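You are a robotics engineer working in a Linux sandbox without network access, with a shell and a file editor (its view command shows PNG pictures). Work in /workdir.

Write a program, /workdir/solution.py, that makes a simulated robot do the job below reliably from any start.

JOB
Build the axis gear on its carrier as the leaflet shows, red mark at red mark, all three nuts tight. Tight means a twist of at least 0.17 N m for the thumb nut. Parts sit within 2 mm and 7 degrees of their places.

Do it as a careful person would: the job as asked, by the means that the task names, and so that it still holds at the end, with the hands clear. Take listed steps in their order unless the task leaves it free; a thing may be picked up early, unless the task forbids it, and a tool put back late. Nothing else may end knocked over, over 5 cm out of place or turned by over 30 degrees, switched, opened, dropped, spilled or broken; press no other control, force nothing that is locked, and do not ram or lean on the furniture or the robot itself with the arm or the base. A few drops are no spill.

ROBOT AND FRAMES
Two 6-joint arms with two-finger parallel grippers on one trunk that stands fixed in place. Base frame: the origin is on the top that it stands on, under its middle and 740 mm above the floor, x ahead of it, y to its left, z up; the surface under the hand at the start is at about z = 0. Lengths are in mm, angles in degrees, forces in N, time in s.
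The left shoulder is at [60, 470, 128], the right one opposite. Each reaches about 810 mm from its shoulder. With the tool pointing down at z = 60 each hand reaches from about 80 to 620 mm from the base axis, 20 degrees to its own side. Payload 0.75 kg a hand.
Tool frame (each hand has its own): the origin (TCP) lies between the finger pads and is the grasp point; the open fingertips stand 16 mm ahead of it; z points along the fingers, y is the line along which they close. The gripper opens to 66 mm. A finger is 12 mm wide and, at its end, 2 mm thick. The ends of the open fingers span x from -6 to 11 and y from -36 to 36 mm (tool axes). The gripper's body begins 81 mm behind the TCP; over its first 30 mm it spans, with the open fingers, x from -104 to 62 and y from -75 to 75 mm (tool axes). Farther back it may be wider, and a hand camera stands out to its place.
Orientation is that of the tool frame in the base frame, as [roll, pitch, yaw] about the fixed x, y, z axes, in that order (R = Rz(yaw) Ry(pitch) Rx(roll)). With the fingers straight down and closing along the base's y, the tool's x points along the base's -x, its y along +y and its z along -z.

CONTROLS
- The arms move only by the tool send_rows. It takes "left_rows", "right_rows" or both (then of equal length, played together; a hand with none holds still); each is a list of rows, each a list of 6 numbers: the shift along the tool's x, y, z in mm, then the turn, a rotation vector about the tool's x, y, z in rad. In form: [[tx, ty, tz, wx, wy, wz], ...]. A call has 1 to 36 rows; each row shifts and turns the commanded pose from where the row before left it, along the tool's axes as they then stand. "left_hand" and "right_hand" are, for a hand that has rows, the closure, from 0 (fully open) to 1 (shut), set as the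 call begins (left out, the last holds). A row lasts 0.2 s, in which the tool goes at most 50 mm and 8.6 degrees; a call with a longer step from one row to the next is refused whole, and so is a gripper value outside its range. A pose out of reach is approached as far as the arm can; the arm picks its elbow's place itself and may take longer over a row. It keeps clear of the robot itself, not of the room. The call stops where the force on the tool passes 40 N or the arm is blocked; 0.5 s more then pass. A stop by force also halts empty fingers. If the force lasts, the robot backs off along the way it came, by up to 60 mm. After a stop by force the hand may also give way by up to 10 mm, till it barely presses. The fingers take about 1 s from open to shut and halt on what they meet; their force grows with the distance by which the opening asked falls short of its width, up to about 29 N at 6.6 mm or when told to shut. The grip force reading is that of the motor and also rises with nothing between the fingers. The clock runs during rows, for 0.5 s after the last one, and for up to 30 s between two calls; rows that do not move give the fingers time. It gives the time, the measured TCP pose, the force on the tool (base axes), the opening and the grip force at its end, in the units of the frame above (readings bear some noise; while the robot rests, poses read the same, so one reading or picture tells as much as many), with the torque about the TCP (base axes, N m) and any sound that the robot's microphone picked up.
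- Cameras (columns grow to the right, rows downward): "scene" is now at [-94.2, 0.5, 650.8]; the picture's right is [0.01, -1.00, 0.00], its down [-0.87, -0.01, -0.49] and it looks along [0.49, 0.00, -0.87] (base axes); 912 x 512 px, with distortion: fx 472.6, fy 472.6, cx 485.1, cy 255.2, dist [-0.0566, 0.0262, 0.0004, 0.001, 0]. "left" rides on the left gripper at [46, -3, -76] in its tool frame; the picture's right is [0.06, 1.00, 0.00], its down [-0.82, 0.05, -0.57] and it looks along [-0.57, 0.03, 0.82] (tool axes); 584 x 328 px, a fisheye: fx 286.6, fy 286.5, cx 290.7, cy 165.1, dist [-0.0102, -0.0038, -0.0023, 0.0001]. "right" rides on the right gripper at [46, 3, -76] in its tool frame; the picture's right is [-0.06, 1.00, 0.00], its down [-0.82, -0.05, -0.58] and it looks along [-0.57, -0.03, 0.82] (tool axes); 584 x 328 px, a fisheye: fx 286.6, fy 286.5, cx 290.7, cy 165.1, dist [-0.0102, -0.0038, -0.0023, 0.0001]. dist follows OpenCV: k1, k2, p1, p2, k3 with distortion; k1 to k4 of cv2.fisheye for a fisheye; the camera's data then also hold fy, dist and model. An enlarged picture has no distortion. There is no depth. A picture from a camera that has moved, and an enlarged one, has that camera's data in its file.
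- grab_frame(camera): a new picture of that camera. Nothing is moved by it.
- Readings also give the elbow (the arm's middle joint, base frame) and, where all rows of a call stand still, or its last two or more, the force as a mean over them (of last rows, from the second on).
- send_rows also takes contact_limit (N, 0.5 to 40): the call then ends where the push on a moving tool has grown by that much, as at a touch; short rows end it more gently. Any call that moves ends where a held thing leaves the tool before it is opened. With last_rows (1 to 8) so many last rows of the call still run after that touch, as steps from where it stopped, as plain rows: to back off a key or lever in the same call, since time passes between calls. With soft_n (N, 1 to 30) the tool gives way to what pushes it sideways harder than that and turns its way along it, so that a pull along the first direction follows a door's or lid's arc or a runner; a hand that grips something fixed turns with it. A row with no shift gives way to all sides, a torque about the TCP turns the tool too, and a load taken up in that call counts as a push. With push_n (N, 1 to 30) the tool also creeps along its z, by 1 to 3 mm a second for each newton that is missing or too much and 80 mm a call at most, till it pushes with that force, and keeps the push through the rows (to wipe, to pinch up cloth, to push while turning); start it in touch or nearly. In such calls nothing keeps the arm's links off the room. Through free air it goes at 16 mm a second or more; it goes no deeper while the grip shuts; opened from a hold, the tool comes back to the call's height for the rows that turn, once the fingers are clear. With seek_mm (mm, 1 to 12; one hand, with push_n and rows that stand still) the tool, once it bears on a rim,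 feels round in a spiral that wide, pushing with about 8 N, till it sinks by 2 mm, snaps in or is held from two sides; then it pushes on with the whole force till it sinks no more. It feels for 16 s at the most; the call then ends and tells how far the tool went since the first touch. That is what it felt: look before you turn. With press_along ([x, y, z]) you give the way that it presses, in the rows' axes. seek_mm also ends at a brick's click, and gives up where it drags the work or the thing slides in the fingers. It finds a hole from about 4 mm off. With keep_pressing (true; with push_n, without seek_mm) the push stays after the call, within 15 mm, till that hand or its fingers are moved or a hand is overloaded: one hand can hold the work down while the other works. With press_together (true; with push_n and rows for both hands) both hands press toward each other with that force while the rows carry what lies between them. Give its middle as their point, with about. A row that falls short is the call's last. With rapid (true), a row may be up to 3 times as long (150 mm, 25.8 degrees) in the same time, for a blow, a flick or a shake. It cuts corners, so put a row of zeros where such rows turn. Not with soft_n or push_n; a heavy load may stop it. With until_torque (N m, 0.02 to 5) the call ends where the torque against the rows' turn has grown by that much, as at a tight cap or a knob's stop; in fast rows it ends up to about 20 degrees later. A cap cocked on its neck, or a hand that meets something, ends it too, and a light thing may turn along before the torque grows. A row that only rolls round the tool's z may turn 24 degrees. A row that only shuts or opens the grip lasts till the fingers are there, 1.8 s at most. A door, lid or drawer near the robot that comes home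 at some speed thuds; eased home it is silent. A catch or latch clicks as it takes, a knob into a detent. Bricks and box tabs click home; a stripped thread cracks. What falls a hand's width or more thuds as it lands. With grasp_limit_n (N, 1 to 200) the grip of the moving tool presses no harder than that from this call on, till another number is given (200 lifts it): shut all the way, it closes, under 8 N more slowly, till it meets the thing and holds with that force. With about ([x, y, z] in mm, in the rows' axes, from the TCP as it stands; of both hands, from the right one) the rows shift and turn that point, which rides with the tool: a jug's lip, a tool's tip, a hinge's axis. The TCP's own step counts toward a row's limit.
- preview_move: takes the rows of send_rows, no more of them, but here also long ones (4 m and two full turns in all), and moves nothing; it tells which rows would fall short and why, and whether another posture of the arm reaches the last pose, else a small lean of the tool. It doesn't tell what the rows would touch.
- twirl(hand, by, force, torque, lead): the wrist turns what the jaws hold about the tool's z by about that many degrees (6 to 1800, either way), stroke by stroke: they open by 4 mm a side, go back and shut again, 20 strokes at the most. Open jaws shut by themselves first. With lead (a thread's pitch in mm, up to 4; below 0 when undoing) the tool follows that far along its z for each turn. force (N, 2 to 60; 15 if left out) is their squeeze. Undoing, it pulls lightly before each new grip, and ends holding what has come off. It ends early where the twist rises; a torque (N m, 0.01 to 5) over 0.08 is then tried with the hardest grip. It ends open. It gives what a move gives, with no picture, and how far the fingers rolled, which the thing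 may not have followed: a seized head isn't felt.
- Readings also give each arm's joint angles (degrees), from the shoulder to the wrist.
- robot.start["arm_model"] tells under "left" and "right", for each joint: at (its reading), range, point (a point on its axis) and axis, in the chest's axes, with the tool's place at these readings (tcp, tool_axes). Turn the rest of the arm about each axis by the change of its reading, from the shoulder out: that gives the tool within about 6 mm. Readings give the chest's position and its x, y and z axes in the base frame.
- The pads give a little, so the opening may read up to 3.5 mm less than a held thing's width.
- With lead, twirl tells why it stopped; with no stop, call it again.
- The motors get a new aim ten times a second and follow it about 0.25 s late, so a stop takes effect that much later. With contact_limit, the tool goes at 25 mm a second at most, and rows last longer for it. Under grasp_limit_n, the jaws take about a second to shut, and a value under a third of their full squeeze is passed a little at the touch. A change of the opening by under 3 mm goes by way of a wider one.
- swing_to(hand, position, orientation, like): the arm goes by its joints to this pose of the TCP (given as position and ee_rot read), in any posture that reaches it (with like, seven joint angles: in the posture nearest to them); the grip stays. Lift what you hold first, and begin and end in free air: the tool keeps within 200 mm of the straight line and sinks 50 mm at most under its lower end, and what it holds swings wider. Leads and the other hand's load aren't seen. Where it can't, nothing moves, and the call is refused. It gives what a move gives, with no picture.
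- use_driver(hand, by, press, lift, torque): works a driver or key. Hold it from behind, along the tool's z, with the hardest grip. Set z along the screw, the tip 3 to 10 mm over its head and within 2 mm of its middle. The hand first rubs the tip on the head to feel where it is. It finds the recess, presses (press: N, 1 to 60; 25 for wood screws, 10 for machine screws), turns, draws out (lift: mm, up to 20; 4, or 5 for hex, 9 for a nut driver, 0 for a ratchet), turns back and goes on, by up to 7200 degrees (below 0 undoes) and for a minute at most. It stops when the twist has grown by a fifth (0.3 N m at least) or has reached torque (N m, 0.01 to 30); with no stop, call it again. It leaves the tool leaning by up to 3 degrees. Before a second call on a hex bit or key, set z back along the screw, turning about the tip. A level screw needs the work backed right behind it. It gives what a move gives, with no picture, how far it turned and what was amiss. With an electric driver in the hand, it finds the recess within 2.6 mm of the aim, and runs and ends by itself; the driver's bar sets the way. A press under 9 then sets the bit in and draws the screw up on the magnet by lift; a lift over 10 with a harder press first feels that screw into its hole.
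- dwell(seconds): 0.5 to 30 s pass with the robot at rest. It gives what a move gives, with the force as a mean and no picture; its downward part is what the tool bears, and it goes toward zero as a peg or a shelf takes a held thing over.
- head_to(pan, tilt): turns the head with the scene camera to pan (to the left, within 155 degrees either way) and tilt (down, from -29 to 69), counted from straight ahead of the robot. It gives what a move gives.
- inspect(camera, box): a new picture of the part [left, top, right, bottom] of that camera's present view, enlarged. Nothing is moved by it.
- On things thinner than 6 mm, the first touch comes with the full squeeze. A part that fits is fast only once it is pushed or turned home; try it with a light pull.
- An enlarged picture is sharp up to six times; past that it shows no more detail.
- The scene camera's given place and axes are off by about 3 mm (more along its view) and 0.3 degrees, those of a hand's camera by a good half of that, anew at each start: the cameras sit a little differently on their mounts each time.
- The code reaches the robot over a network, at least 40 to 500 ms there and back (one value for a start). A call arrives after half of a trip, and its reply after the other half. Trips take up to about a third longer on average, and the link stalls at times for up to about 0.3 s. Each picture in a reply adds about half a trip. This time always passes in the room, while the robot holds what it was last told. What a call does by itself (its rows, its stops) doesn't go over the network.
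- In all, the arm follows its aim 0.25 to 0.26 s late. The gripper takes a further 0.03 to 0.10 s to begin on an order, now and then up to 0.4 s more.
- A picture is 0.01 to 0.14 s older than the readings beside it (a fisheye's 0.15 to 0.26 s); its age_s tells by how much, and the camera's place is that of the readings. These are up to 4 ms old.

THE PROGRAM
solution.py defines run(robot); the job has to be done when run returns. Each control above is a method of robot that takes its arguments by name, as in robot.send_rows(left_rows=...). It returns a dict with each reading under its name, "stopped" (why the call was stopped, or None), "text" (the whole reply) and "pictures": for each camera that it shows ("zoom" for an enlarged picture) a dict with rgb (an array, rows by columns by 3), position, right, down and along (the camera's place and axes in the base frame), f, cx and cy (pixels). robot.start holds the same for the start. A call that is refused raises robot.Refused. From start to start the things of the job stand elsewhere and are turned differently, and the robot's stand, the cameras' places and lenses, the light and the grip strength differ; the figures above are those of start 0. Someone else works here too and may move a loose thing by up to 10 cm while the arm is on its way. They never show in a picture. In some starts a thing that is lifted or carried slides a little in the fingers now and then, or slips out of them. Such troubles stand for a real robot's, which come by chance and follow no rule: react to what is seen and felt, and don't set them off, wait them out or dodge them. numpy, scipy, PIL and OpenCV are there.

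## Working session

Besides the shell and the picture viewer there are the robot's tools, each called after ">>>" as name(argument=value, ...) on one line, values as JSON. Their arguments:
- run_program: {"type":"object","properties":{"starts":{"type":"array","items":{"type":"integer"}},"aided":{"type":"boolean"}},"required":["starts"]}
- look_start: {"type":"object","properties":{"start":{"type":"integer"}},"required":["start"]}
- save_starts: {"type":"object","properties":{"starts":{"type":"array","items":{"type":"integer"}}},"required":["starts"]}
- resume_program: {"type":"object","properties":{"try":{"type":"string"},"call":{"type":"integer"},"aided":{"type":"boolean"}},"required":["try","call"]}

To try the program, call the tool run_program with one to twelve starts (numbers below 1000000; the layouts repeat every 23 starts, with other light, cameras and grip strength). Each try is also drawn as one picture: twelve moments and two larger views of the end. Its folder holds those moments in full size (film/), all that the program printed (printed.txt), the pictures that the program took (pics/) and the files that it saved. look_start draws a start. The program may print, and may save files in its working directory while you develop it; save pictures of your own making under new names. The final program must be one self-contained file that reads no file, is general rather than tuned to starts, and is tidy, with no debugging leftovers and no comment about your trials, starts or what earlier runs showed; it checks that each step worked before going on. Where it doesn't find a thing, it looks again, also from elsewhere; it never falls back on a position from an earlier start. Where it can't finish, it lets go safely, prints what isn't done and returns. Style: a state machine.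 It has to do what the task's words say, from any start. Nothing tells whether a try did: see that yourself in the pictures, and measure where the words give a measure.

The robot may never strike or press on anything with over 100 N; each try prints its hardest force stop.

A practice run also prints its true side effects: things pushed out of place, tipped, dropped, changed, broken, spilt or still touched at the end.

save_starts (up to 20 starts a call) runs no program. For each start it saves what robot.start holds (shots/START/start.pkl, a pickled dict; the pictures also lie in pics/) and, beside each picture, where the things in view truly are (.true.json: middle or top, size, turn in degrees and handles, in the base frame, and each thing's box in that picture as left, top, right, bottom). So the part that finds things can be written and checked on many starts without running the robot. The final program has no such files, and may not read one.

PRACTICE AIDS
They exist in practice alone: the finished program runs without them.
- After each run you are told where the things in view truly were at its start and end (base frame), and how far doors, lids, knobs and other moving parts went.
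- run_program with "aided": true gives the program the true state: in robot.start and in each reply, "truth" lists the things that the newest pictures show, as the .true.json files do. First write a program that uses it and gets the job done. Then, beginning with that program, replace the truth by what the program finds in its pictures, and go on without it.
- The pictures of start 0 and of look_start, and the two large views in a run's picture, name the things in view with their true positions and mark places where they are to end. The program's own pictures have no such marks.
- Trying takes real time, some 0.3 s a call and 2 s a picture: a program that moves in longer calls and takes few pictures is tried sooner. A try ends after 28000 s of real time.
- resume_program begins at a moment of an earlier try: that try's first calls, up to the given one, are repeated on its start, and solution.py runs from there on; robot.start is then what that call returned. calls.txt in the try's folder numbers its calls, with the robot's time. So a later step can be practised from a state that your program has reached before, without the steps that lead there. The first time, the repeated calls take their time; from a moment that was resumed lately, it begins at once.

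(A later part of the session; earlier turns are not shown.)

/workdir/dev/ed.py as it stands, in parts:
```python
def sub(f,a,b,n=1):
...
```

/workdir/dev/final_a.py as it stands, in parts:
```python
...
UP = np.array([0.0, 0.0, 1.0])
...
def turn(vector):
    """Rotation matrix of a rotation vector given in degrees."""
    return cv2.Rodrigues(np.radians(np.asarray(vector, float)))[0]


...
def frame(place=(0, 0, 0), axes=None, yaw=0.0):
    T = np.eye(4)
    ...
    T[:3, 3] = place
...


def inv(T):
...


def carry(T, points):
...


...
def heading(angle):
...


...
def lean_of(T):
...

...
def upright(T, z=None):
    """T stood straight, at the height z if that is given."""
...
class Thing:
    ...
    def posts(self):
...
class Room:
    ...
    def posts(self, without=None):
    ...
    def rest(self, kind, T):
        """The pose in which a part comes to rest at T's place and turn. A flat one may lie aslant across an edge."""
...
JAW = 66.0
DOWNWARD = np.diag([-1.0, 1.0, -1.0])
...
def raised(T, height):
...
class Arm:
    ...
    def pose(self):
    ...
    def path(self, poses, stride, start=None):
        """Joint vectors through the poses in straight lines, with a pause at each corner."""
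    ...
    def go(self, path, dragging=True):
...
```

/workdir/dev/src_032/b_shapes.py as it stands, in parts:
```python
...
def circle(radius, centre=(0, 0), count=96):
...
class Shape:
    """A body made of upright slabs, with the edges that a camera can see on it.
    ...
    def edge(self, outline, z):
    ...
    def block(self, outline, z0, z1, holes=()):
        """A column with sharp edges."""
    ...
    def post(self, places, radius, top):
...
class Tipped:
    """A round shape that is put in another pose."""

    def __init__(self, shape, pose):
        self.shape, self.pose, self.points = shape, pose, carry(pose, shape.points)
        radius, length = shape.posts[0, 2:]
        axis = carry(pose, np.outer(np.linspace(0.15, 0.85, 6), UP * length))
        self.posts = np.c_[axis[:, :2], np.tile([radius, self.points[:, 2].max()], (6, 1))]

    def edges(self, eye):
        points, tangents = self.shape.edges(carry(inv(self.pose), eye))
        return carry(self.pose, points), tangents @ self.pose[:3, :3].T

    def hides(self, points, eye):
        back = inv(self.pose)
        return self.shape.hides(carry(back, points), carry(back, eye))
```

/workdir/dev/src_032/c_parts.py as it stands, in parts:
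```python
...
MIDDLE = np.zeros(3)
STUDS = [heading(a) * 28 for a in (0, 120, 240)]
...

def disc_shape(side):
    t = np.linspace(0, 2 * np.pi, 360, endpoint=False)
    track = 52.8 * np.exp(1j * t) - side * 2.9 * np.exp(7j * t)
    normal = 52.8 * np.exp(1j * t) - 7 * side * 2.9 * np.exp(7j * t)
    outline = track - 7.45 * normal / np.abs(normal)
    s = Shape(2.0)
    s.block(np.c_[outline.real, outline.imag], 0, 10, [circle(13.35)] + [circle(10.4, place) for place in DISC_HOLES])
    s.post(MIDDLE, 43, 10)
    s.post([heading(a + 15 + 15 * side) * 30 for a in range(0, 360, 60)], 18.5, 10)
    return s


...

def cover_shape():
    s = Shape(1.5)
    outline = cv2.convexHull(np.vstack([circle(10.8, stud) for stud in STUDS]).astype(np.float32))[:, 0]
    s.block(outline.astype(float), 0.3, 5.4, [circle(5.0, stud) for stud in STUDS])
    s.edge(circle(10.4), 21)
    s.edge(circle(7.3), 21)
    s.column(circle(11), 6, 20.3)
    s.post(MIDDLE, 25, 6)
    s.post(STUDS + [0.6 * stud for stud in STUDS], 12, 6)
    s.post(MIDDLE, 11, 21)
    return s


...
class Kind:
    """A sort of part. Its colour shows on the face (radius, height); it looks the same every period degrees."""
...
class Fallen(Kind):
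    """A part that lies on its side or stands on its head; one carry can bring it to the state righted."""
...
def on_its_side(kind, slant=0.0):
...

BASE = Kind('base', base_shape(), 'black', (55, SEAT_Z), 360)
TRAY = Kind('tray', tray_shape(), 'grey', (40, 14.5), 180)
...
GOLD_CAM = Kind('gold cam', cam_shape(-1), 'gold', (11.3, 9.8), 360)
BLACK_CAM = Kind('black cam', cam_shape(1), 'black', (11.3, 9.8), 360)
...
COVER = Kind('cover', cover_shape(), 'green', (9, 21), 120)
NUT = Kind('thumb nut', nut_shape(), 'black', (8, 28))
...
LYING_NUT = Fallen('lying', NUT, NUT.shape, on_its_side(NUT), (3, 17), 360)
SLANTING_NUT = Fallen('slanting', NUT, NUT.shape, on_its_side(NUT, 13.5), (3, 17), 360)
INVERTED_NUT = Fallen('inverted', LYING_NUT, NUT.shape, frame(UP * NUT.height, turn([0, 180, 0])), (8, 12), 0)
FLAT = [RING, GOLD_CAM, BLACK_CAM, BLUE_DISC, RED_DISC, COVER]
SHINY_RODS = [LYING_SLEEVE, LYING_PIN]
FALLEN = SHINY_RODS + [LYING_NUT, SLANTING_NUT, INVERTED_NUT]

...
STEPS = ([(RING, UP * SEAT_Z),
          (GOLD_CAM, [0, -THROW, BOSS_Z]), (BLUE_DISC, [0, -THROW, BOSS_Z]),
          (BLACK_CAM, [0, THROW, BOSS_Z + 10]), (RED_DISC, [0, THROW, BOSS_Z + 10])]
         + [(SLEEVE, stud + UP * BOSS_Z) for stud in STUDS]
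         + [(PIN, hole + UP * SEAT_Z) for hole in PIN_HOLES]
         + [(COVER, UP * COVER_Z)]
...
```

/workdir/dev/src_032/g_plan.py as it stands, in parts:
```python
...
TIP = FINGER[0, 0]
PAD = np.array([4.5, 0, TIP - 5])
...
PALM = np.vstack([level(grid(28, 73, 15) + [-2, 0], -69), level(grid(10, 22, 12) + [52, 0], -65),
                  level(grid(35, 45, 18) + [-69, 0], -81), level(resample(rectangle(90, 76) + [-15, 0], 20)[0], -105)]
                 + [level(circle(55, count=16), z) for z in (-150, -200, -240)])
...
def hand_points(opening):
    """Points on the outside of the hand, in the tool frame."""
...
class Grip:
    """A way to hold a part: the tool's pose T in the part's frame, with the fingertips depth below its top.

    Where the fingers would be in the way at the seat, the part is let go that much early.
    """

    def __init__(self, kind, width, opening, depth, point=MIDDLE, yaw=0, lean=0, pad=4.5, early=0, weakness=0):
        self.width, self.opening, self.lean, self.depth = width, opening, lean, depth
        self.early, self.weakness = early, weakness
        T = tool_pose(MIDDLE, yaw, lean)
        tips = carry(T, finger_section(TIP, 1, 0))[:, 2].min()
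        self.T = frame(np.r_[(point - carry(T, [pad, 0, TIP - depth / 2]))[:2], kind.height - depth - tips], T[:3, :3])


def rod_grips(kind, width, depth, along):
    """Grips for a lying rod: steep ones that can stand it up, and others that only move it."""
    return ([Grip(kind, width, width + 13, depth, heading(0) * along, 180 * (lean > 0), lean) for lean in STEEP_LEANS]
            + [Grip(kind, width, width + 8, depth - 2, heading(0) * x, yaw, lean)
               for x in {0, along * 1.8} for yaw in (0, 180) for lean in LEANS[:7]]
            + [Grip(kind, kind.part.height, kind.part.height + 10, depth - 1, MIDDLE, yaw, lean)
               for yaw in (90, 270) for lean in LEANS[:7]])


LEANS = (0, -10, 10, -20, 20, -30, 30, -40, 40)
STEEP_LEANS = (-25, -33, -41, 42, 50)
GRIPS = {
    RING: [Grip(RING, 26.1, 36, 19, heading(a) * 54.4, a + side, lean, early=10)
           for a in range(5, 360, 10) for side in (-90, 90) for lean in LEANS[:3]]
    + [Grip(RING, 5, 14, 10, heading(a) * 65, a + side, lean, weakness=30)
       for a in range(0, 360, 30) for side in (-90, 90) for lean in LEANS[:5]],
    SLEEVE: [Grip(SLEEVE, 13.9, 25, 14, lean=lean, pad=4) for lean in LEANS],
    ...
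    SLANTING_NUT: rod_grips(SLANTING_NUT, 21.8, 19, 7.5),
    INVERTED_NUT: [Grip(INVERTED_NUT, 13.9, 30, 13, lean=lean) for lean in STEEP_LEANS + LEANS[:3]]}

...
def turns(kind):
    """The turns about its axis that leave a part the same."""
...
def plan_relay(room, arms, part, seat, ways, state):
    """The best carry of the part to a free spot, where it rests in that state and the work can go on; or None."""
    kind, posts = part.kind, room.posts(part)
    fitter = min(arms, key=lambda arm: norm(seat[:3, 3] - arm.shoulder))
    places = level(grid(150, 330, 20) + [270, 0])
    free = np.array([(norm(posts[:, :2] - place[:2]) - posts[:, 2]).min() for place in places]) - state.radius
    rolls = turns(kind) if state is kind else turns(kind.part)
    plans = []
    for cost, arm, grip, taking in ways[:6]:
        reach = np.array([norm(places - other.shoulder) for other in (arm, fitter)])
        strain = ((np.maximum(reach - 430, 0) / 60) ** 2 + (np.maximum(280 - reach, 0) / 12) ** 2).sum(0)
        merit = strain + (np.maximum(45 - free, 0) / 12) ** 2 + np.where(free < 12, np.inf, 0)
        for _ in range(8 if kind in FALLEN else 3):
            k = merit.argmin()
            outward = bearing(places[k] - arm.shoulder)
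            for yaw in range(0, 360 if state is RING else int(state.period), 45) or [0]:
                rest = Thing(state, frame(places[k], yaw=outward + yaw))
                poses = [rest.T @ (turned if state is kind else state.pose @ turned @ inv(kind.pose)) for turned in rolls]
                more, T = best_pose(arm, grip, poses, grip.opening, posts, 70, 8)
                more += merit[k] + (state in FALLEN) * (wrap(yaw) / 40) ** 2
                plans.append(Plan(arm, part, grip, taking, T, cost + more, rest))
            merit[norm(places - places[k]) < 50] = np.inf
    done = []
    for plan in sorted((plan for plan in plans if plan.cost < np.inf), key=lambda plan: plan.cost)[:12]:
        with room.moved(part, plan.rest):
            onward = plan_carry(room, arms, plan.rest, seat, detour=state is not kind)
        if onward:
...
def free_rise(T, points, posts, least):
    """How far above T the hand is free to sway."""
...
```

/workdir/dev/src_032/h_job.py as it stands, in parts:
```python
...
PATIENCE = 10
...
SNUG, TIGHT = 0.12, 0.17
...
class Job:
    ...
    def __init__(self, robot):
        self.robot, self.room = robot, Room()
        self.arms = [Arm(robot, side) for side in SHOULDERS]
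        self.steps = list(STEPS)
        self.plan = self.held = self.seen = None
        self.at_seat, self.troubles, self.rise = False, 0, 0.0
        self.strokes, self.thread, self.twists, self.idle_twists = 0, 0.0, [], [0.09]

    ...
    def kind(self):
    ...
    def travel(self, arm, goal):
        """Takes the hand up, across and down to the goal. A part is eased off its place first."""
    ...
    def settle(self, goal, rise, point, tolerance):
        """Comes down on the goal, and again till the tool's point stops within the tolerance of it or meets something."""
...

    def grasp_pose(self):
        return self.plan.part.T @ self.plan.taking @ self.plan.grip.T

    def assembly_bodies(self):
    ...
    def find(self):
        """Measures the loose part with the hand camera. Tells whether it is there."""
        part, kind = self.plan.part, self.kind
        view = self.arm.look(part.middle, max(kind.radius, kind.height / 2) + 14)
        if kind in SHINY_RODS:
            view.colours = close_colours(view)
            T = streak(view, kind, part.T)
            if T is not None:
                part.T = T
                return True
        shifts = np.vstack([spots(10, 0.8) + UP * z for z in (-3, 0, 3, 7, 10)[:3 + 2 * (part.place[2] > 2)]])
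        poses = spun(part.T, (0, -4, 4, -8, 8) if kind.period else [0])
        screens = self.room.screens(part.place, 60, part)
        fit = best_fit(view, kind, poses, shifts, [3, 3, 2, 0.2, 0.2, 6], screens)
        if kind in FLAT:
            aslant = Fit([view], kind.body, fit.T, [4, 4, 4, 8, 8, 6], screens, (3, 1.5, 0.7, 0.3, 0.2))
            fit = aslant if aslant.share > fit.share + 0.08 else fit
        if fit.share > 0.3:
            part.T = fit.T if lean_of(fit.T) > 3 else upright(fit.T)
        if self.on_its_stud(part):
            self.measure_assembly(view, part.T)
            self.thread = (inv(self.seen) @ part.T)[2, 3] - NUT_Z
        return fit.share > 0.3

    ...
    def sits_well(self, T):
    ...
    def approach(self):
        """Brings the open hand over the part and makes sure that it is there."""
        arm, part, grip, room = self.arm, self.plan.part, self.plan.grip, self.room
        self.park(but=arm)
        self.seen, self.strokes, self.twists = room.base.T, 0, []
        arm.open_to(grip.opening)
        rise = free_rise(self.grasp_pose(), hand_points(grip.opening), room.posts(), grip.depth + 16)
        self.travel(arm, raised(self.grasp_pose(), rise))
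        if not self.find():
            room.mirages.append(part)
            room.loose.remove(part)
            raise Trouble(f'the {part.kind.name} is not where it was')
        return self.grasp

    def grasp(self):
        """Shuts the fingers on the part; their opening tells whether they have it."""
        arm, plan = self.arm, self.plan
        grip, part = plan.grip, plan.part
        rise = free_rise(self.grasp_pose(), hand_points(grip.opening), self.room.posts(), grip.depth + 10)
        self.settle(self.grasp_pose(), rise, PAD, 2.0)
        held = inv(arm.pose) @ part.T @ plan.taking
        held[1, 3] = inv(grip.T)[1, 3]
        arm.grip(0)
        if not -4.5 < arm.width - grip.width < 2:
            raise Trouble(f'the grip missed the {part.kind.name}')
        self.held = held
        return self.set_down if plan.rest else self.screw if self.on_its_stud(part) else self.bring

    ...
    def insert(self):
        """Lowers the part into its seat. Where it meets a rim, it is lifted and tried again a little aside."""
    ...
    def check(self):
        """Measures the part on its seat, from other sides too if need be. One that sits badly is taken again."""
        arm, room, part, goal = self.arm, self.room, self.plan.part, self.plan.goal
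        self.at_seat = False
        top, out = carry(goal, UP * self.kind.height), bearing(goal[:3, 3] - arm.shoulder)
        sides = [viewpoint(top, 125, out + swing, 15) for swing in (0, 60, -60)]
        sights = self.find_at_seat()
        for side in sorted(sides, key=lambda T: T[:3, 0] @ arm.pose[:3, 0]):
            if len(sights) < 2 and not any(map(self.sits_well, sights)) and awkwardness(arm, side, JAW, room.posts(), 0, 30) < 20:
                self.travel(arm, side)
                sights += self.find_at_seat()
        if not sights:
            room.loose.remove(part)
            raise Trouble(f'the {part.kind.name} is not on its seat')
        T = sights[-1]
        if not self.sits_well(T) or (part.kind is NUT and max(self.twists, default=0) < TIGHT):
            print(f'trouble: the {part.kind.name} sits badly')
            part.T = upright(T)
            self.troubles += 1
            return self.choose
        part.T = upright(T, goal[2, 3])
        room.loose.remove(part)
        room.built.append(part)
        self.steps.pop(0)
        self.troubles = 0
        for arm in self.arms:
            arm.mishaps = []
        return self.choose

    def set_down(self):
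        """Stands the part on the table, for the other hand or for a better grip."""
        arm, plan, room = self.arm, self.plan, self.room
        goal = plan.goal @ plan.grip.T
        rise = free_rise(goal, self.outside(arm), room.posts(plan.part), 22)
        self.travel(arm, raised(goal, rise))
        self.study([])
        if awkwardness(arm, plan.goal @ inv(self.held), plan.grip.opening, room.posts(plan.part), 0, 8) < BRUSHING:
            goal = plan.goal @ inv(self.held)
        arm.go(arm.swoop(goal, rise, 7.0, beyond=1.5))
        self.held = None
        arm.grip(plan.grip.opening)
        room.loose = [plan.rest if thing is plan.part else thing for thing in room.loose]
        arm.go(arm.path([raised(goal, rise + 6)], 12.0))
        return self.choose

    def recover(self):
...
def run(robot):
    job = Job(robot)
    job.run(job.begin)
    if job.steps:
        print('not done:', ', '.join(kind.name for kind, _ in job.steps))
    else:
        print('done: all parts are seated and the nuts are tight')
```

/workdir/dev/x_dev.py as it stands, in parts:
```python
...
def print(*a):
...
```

View /tmp/a.png

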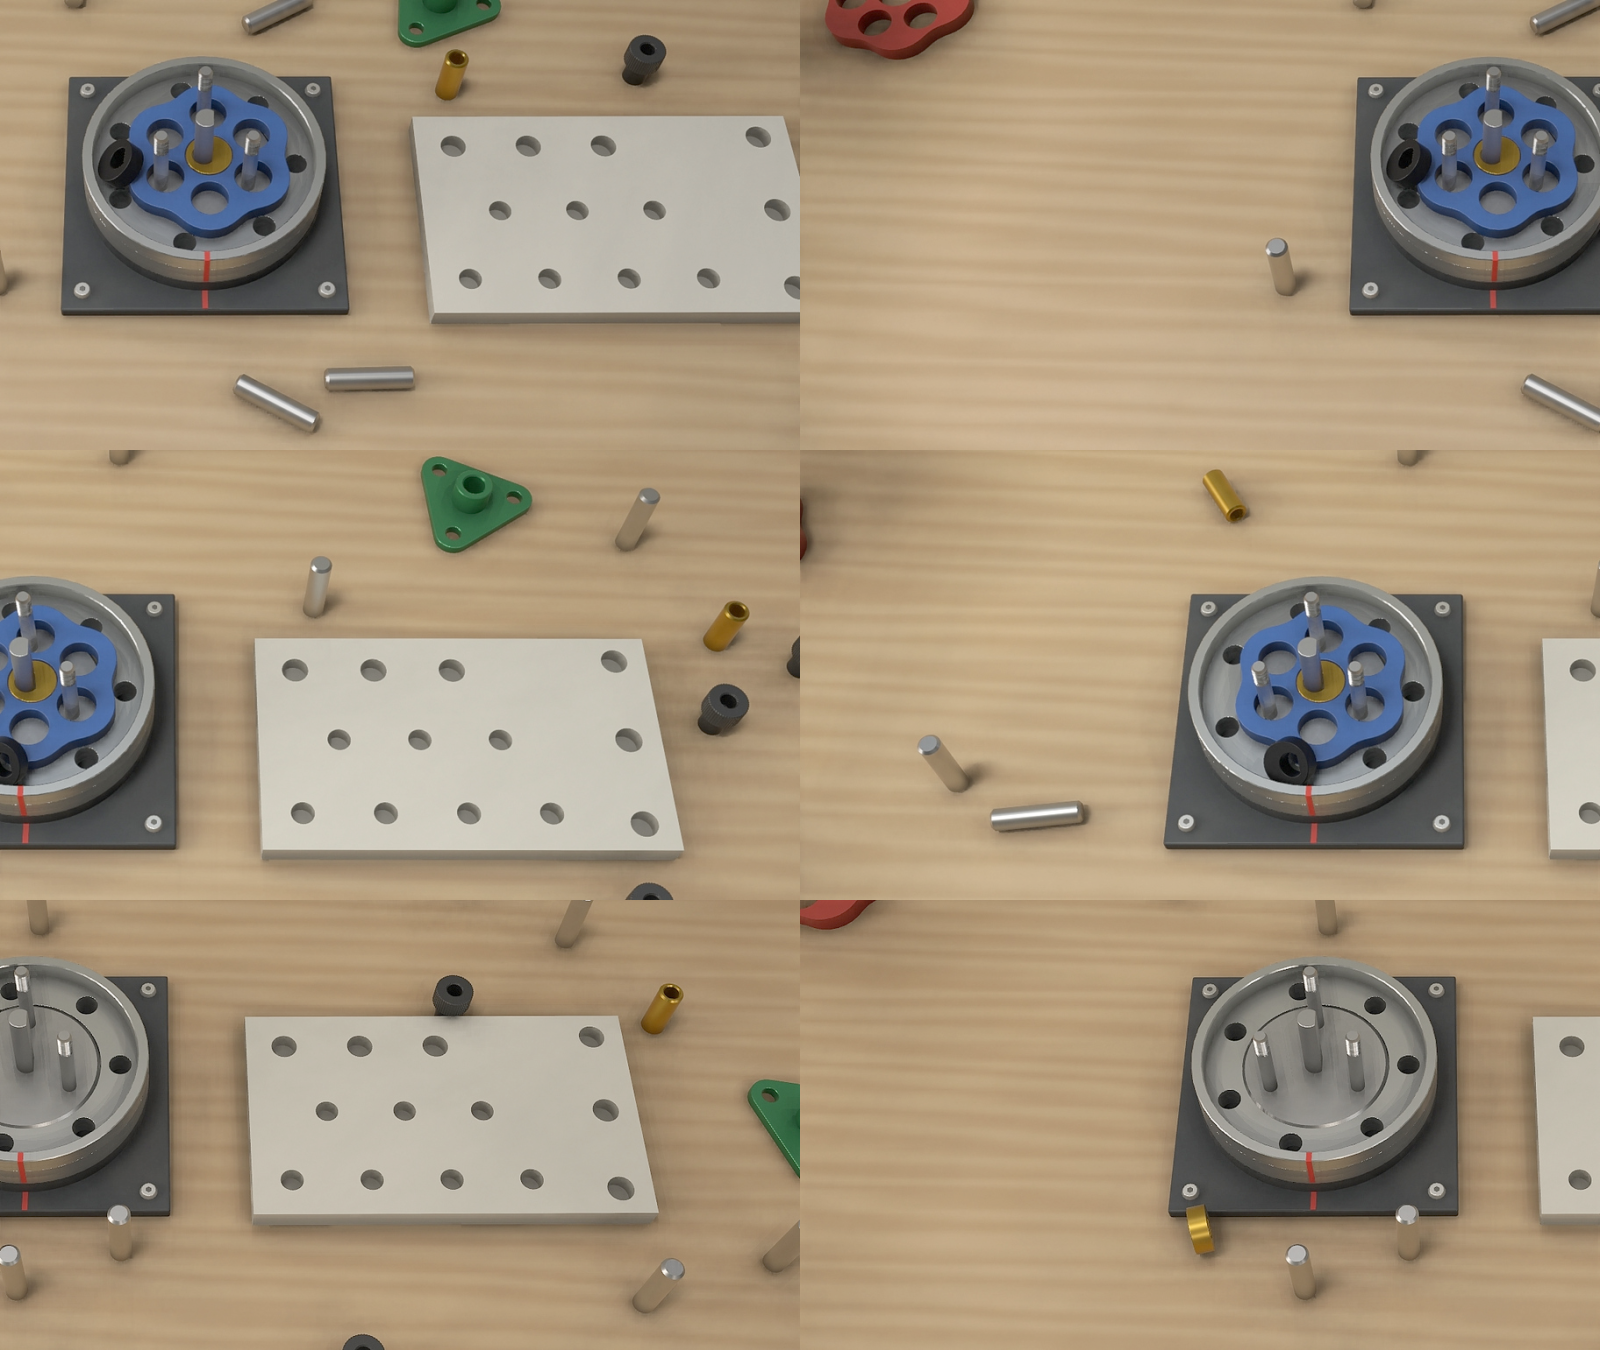

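```bash
cd /workdir/dev; python - <<'E'
from ed import sub
# shapes
sub('b_shapes.py','''    """A round shape that is put in another pose."""
''','''    """A shape that is put in another pose."""
''')
sub('b_shapes.py','''        radius, length = shape.posts[0, 2:]
        axis = carry(pose, np.outer(np.linspace(0.15, 0.85, 6), UP * length))
        self.posts = np.c_[axis[:, :2], np.tile([radius, self.points[:, 2].max()], (6, 1))]
''','''        posts = np.vstack([shape.posts * [1, 1, 1, share] for share in np.linspace(0.15, 0.85, 6)])
        self.posts = np.c_[carry(pose, posts[:, [0, 1, 3]])[:, :2], posts[:, 2], np.full(len(posts), self.points[:, 2].max())]
''')
sub('c_parts.py','''def disc_shape(side):''','''def wheel_shape():
    """A cam whose hole may be anywhere."""
    s = Shape(1.0)
    s.block(circle(12.8), 0, 9.8)
    s.post(MIDDLE, 12.8, 10)
    return s


def disc_shape(side):''')
sub('c_parts.py','''def cover_shape():
    s = Shape(1.5)
''','''def cover_shape(inverted=False):
    s = Shape(1.5)
''')
sub('c_parts.py','''    s.edge(circle(10.4), 21)
''','''    for hole in [circle(7.3)] + [circle(5.0, stud) for stud in STUDS] if inverted else []:
        s.edge(hole, 0.3)
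    s.edge(circle(10.4), 21)
''')
sub('c_parts.py','''BASE = Kind(''','''def on_its_head(kind):
    return frame(UP * kind.height, turn([180, 0, 0]))


BASE = Kind(''')
sub('c_parts.py','''INVERTED_NUT = Fallen('inverted', LYING_NUT, NUT.shape, frame(UP * NUT.height, turn([0, 180, 0])), (8, 12), 0)
''','''INVERTED_NUT = Fallen('inverted', LYING_NUT, NUT.shape, on_its_head(NUT), (8, 12), 0)
INVERTED_COVER = Fallen('inverted', COVER, cover_shape(True), on_its_head(COVER), (13, 21), 120)
LYING_CAMS = [Fallen('lying', cam, wheel_shape(), on_its_side(cam), (3, 22), 180) for cam in (GOLD_CAM, BLACK_CAM)]
''')
sub('c_parts.py','[LYING_NUT, SLANTING_NUT, INVERTED_NUT]','LYING_CAMS + [LYING_NUT, SLANTING_NUT, INVERTED_NUT, INVERTED_COVER]')
# grips
sub('g_plan.py','''        self.T = frame(np.r_[(point - carry(T, [pad, 0, TIP - depth / 2]))[:2], kind.height - depth - tips], T[:3, :3])

''','''        self.T = frame(np.r_[(point - carry(T, [pad, 0, TIP - depth / 2]))[:2], kind.height - depth - tips], T[:3, :3])
        self.way_in, self.unturned = [self.T], np.eye(4)


class FlippingGrip(Grip):
    """A grip across the inverted cover, from a side to the far corner. That barely fits, so the fingers slide in sideways.

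    The hand cannot turn the cover all the way: it stands it on a corner, tilted so far that it topples the rest.
    """

    def __init__(self, yaw, lean):
        super().__init__(INVERTED_COVER, 63.6, JAW, 10, heading(0) * 9, yaw, lean)
        ahead = heading(yaw) * (1 if lean >= 0 else -1)
        self.way_in = [frame(shift) @ self.T for shift in (-17 * ahead - heading(0) * 5, -17 * ahead, MIDDLE)]
        tilted = frame(UP * 38 - 22 * ahead, turn(110 * np.cross(UP, ahead))) @ frame(-UP * 18)
        self.unturned = INVERTED_COVER.pose @ tilted

''')
sub('g_plan.py','''    Where the fingers would be in the way at the seat, the part is let go that much early.
''','''    Where the fingers would be in the way at the seat, the part is let go that much early. The tool comes down on the
    first pose of way_in; unturned is what is left undone when the grip rights a fallen part.
''')
sub('g_plan.py','''    INVERTED_NUT: [Grip(''','''    **{cam: rod_grips(cam, 25.6, 20, 2.5) for cam in LYING_CAMS},
    INVERTED_COVER: [FlippingGrip(yaw, lean) for yaw in (90, 270) for lean in LEANS[:7] + STEEP_LEANS[2:]],
    INVERTED_NUT: [Grip(''')
sub('g_plan.py','''    rolls = turns(kind) if state is kind else turns(kind.part)
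    plans = []
    for cost, arm, grip, taking in ways[:6]:
''','''    plans = []
    for cost, arm, grip, taking in ways[:6]:
        rightings = [state.pose @ turned @ inv(kind.pose) @ grip.unturned for turned in turns(kind.part)]
''')
sub('g_plan.py','''                poses = [rest.T @ (turned if state is kind else state.pose @ turned @ inv(kind.pose)) for turned in rolls]
''','''                poses = [rest.T @ turned for turned in (turns(kind) if state is kind else rightings)]
''')
# job
sub('h_job.py','''    def grasp_pose(self):
        return self.plan.part.T @ self.plan.taking @ self.plan.grip.T
''','''    def way_in(self):
        """The tool's poses that lead to the grip; it comes down on the first."""
        return [self.plan.part.T @ self.plan.taking @ T for T in self.plan.grip.way_in]
''')
sub('h_job.py','''        rise = free_rise(self.grasp_pose(), hand_points(grip.opening), room.posts(), grip.depth + 16)
        self.travel(arm, raised(self.grasp_pose(), rise))
''','''        first = self.way_in()[0]
        self.travel(arm, raised(first, free_rise(first, hand_points(grip.opening), room.posts(), grip.depth + 16)))
''')
sub('h_job.py','''        rise = free_rise(self.grasp_pose(), hand_points(grip.opening), self.room.posts(), grip.depth + 10)
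        self.settle(self.grasp_pose(), rise, PAD, 2.0)
''','''        first, *rest = self.way_in()
        self.settle(first, free_rise(first, hand_points(grip.opening), self.room.posts(), grip.depth + 10), PAD, 2.0)
        if rest:
            arm.go(arm.path(rest, 4.0))
''')
sub('h_job.py','''        if kind in FLAT:
            aslant =''','''        if kind.part in FLAT:
            aslant =''')
sub('h_job.py','''        """Stands the part on the table, for the other hand or for a better grip."""
''','''        """Stands the part on the table, for the other hand or for a better grip. A righted flat part must be found anew."""
''')
sub('h_job.py','''        arm.go(arm.path([raised(goal, rise + 6)], 12.0))
        return self.choose
''','''        arm.go(arm.path([raised(goal, rise + 6)], 12.0))
        return self.survey if plan.rest.kind in FLAT and self.kind in FALLEN else self.choose
''')
# nut guard
sub('h_job.py','''        if not self.sits_well(T) or (part.kind is NUT and max(self.twists, default=0) < TIGHT):
            print(f'trouble: the {part.kind.name} sits badly')
            part.T = upright(T)
            self.troubles += 1
            return self.choose
''','''        slack = part.kind is NUT and max(self.twists, default=0) < TIGHT
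        if not self.sits_well(T) or (slack and self.troubles < PATIENCE - 3):
            print(f'trouble: the {part.kind.name}', 'is not tight enough' if self.sits_well(T) else 'sits badly')
            part.T = upright(T)
            self.troubles += 1
            return self.choose
        self.shortfalls += ['a thumb nut is seated, but did not read as tight'] * slack
''')
sub('h_job.py','''        self.steps = list(STEPS)
''','''        self.steps, self.shortfalls = list(STEPS), []
''')
sub('h_job.py','''    if job.steps:
        print('not done:', ', '.join(kind.name for kind, _ in job.steps))
    else:
        print('done: all parts are seated and the nuts are tight')''','''    undone = job.shortfalls + [kind.name for kind, _ in job.steps]
    print('not done: ' + '; '.join(undone) if undone else 'done: all parts are seated and the nuts are tight')''')
E
cat t67.py t73.py; grep -n "grasp_pose" *.py | cut -c1-80 | head; python - <<'E'
import sys; sys.path.insert(0,'/workdir/dev')
from ckl import *
for g in GRIPS[INVERTED_COVER]:
    if g.lean in STEEP_LEANS:
        T=inv(INVERTED_COVER.pose)@g.unturned; P=carry(T,INVERTED_COVER.shape.points)
        print(g.lean,'pick palm',carry(g.T,PALM)[:,2].min().round(),'tcp',g.T[:3,3],'| put lean',lean_of(T@g.T@frame(axes=DOWNWARD)).__round__(),'palm',carry(T@g.T,PALM)[:,2].min().round(),'tcp',(T@g.T)[:3,3],'low',P[P[:,2].argmin()],'n',T[:3,2])
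for g in GRIPS[LYING_CAMS[0]][:5]:
    T=inv(LYING_CAMS[0].pose)@g.T; print(g.lean,'pick palm',carry(g.T,PALM)[:,2].min().round(),'tips',carry(g.T,hand_points(38))[:,2].min().round(1),'| put lean',lean_of(T@frame(axes=DOWNWARD)).__round__(),'palm',carry(T,PALM)[:,2].min().round(),'tips',carry(T,hand_points(38))[:,2].min().round(1))
print(LYING_CAMS[0].radius,LYING_CAMS[0].height,LYING_CAMS[0].yaws,INVERTED_COVER.radius,INVERTED_COVER.height,INVERTED_COVER.yaws)
E
```

```text
from ckl import *
import sys,time
for a in sys.argv[1:]:
  for d in sorted(glob.glob('/workdir/runs/%03d_start*'%int(a))):
    st=int(d.split('start')[-1]); L=log(int(a),st); V=[vw(l) for l in L[:13]]
    for v in V: v.covered[:]=0
    room=Room(); t=time.time(); S=Survey(room,V[0],V[1:]); f=S.find_parts([k for k,_ in STEPS]); S.find_strangers()
    print(a,st,'%.0fs'%(time.time()-t),'n',len(room.loose),' | '.join('%s %.0f %.0f s%.2f'%(t.kind.name,*t.place[:2],t.score) for t in room.loose if t.kind in FALLEN or t.score<.6),'|| rest',' '.join('%s %.0f %.0f %.2f'%(t.kind.name,*t.place[:2],t.score) for t in sorted(f,key=lambda t:-t.score) if not any(map(t.clashes,room.loose)))[:200],flush=True)
from t69 import *
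ims=[]
def resurvey(run,st,k=-1):
    L=log(run,st); ids=[l['i'] for l in L if l['tag']=='survey'][::13]; cks=sorted(glob.glob(rundir(run,st)+'/ck/*_survey.pkl'))
    job=ck(run,st,int(cks[k].split('/')[-1][:4]),'survey'); room=job.room; V=[vw(l) for l in L[ids[k]:ids[k]+13]]
    for v in V: v.covered[:]=0; v.T=room.camera_error@v.T
    return job,V
for run,st,kind in [eval(a) for a in sys.argv[1:]]:
    if run==29: job,V,tr,L=scene(st); print([x for x in tr if x[0]==kind.name])
    else: job,V=resurvey(run,st,1)
    room=job.room; room.__dict__.setdefault('mirages',[]); S=Survey(room,V[0],V[1:13]); old=[t for t in room.loose if t.kind is not kind]; room.loose=[]; t0=time.time()
    S.find_lodged(kind,job.plan.part.place*[1,1,0] if run!=29 else [x for x in tr if x[0]==kind.name][0][1]*[1,1,0]+[20,20,0]); print(run,st,kind.name,'%.0fs'%(time.time()-t0),room.base.place)
    for t in list(room.loose):
        print('   ',t.place,lean_of(t.T),t.score); room.loose=old+[t]; S.find_strangers(); job.steps=[s for s in STEPS if s[0] is kind]
        p=plan_carry(room,job.arms,t,job.seat()); print('    plan',p and (p.arm.side,p.grip.width,p.grip.lean,round(p.cost),p.rest and p.rest.place,lean_of((t.T@p.taking@p.grip.T)@frame(axes=DOWNWARD))))
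        v=min(V[1:13],key=lambda v:norm(v.project(t.place)-v.size/2)); ims.append(draw(v,t.kind.body,t.T))
if ims: sheet(ims,2,800)
final_a.py:1668:    def grasp_pose(self):
final_a.py:1851:        rise = free_rise(self.grasp_pose(), hand_points(grip.ope
final_a.py:1852:        self.travel(arm, raised(self.grasp_pose(), rise))
final_a.py:1863:        rise = free_rise(self.grasp_pose(), hand_points(grip.ope
final_a.py:1864:        self.settle(self.grasp_pose(), rise, PAD, 2.0)
lib.py:1668:    def grasp_pose(self):
lib.py:1851:        rise = free_rise(self.grasp_pose(), hand_points(grip.opening
lib.py:1852:        self.travel(arm, raised(self.grasp_pose(), rise))
lib.py:1863:        rise = free_rise(self.grasp_pose(), hand_points(grip.opening
lib.py:1864:        self.settle(self.grasp_pose(), rise, PAD, 2.0)
-41 pick palm 16.0 tcp [ 9.   10.28 22.73] | put lean 69 palm 11.0 tcp [ 9.   14.04 46.05] low [-14.25  31.45   4.15] n [-0.   -0.94 -0.34]
42 pick palm 36.0 tcp [ 9.   -3.68 28.71] | put lean 68 palm -28.0 tcp [  9.   -10.68  37.8 ] low [-13.54 -31.45   4.15] n [ 0.    0.94 -0.34]
50 pick palm 22.0 tcp [ 9.   -5.15 28.09] | put lean 60 palm -10.0 tcp [  9.   -10.75  39.39] low [-13.54 -31.45   4.15] n [ 0.    0.94 -0.34]
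-41 pick palm 16.0 tcp [  9.   -10.28  22.73] | put lean 69 palm 11.0 tcp [  9.   -14.04  46.05] low [-13.54 -31.45   4.15] n [ 0.    0.94 -0.34]
42 pick palm 36.0 tcp [ 9.    3.68 28.71] | put lean 68 palm -28.0 tcp [ 9.   10.68 37.8 ] low [-14.25  31.45   4.15] n [-0.   -0.94 -0.34]
50 pick palm 22.0 tcp [ 9.    5.15 28.09] | put lean 60 palm -10.0 tcp [ 9.   10.75 39.39] low [-14.25  31.45   4.15] n [-0.   -0.94 -0.34]
-25 pick palm 49.0 tips 5.6 | put lean 65 palm -15.0 tips -14.9
-33 pick palm 30.0 tips 5.6 | put lean 57 palm -2.0 tips -2.4
-41 pick palm 11.0 tips 5.6 | put lean 49 palm 10.0 tips -3.1
42 pick palm 30.0 tips 5.6 | put lean 48 palm -15.0 tips -15.4
50 pick palm 17.0 tips 5.6 | put lean 40 palm 4.0 tips -3.5
13.699438053865803 25.593146719697486 [  0.    21.9   43.8   65.7   87.59 109.49 131.39 153.29 175.19] 38.79435365807693 20.700000000000003 [  0.     5.16  10.31  15.47  20.62  25.78  30.93  36.09  41.24  46.4   51.55  56.71  61.86  67.02  72.18  77.33  82.49  87.64  92.8   97.95 103.11 108.26 113.42 118.57]
```

```bash
cd /workdir; ls; ls src dev | head -150; wc -l src/* solution.py
```

```text
dev
pics
runs
shots
solution.py
src
start0
dev:
__pycache__
build.py
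bundle.py
ckl.py
core.py
dbg.py
ed.py
final_a.py
hand_25.pkl
hand_27.pkl
kin.py
lib.py
m0.py
mk.py
probe.py
room0.pkl
room1.pkl
room10.pkl
room11.pkl
room2.pkl
room3.pkl
room4.pkl
room5.pkl
room6.pkl
room7.pkl
room8.pkl
room9.pkl
sm.py
src_017
src_019
src_021
src_026
src_028
src_031
src_032
t1.py
t10.py
t11.py
t12.py
t13.py
t14.py
t15.py
t16.py
t17.py
t18.py
t19.py
t2.py
t20.py
t21.py
t22.py
t23.py
t3.py
t30.py
t31.py
t32.py
t33.py
t34.py
t35.py
t36.py
t4.py
t40.py
t41.py
t42.py
t43.py
t44.py
t45.py
t46.py
t47.py
t48.py
t49.py
t5.py
t50.py
t51.py
t52.py
t53.py
t54.py
t55.py
t56.py
t57.py
t58.py
t59.py
t6.py
t60.py
t61.py
t62.py
t63.py
t64.py
t65.py
t66.py
t67.py
t68.py
t69.py
t7.py
t70.py
t71.py
t72.py
t73.py
t74.py
t8.py
t9.py
tmp.py
tr.sh
view.py
x_dev.py
x_exp1.py
x_exp10.py
x_exp2.py
x_exp3.py
x_exp4.py
x_exp5.py
x_exp6.py
x_exp7.py
x_exp8.py
x_exp9.py
x_fr.py
x_log.py
x_parts.py
x_probe.py
x_survey.py

src:
a_geometry.py
b_shapes.py
c_parts.py
d_pictures.py
e_room.py
f_arm.py
g_plan.py
h_job.py
    98 src/a_geometry.py
   122 src/b_shapes.py
   216 src/c_parts.py
   205 src/d_pictures.py
   341 src/e_room.py
   283 src/f_arm.py
   269 src/g_plan.py
   520 src/h_job.py
  2032 solution.py
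  4086 total
```

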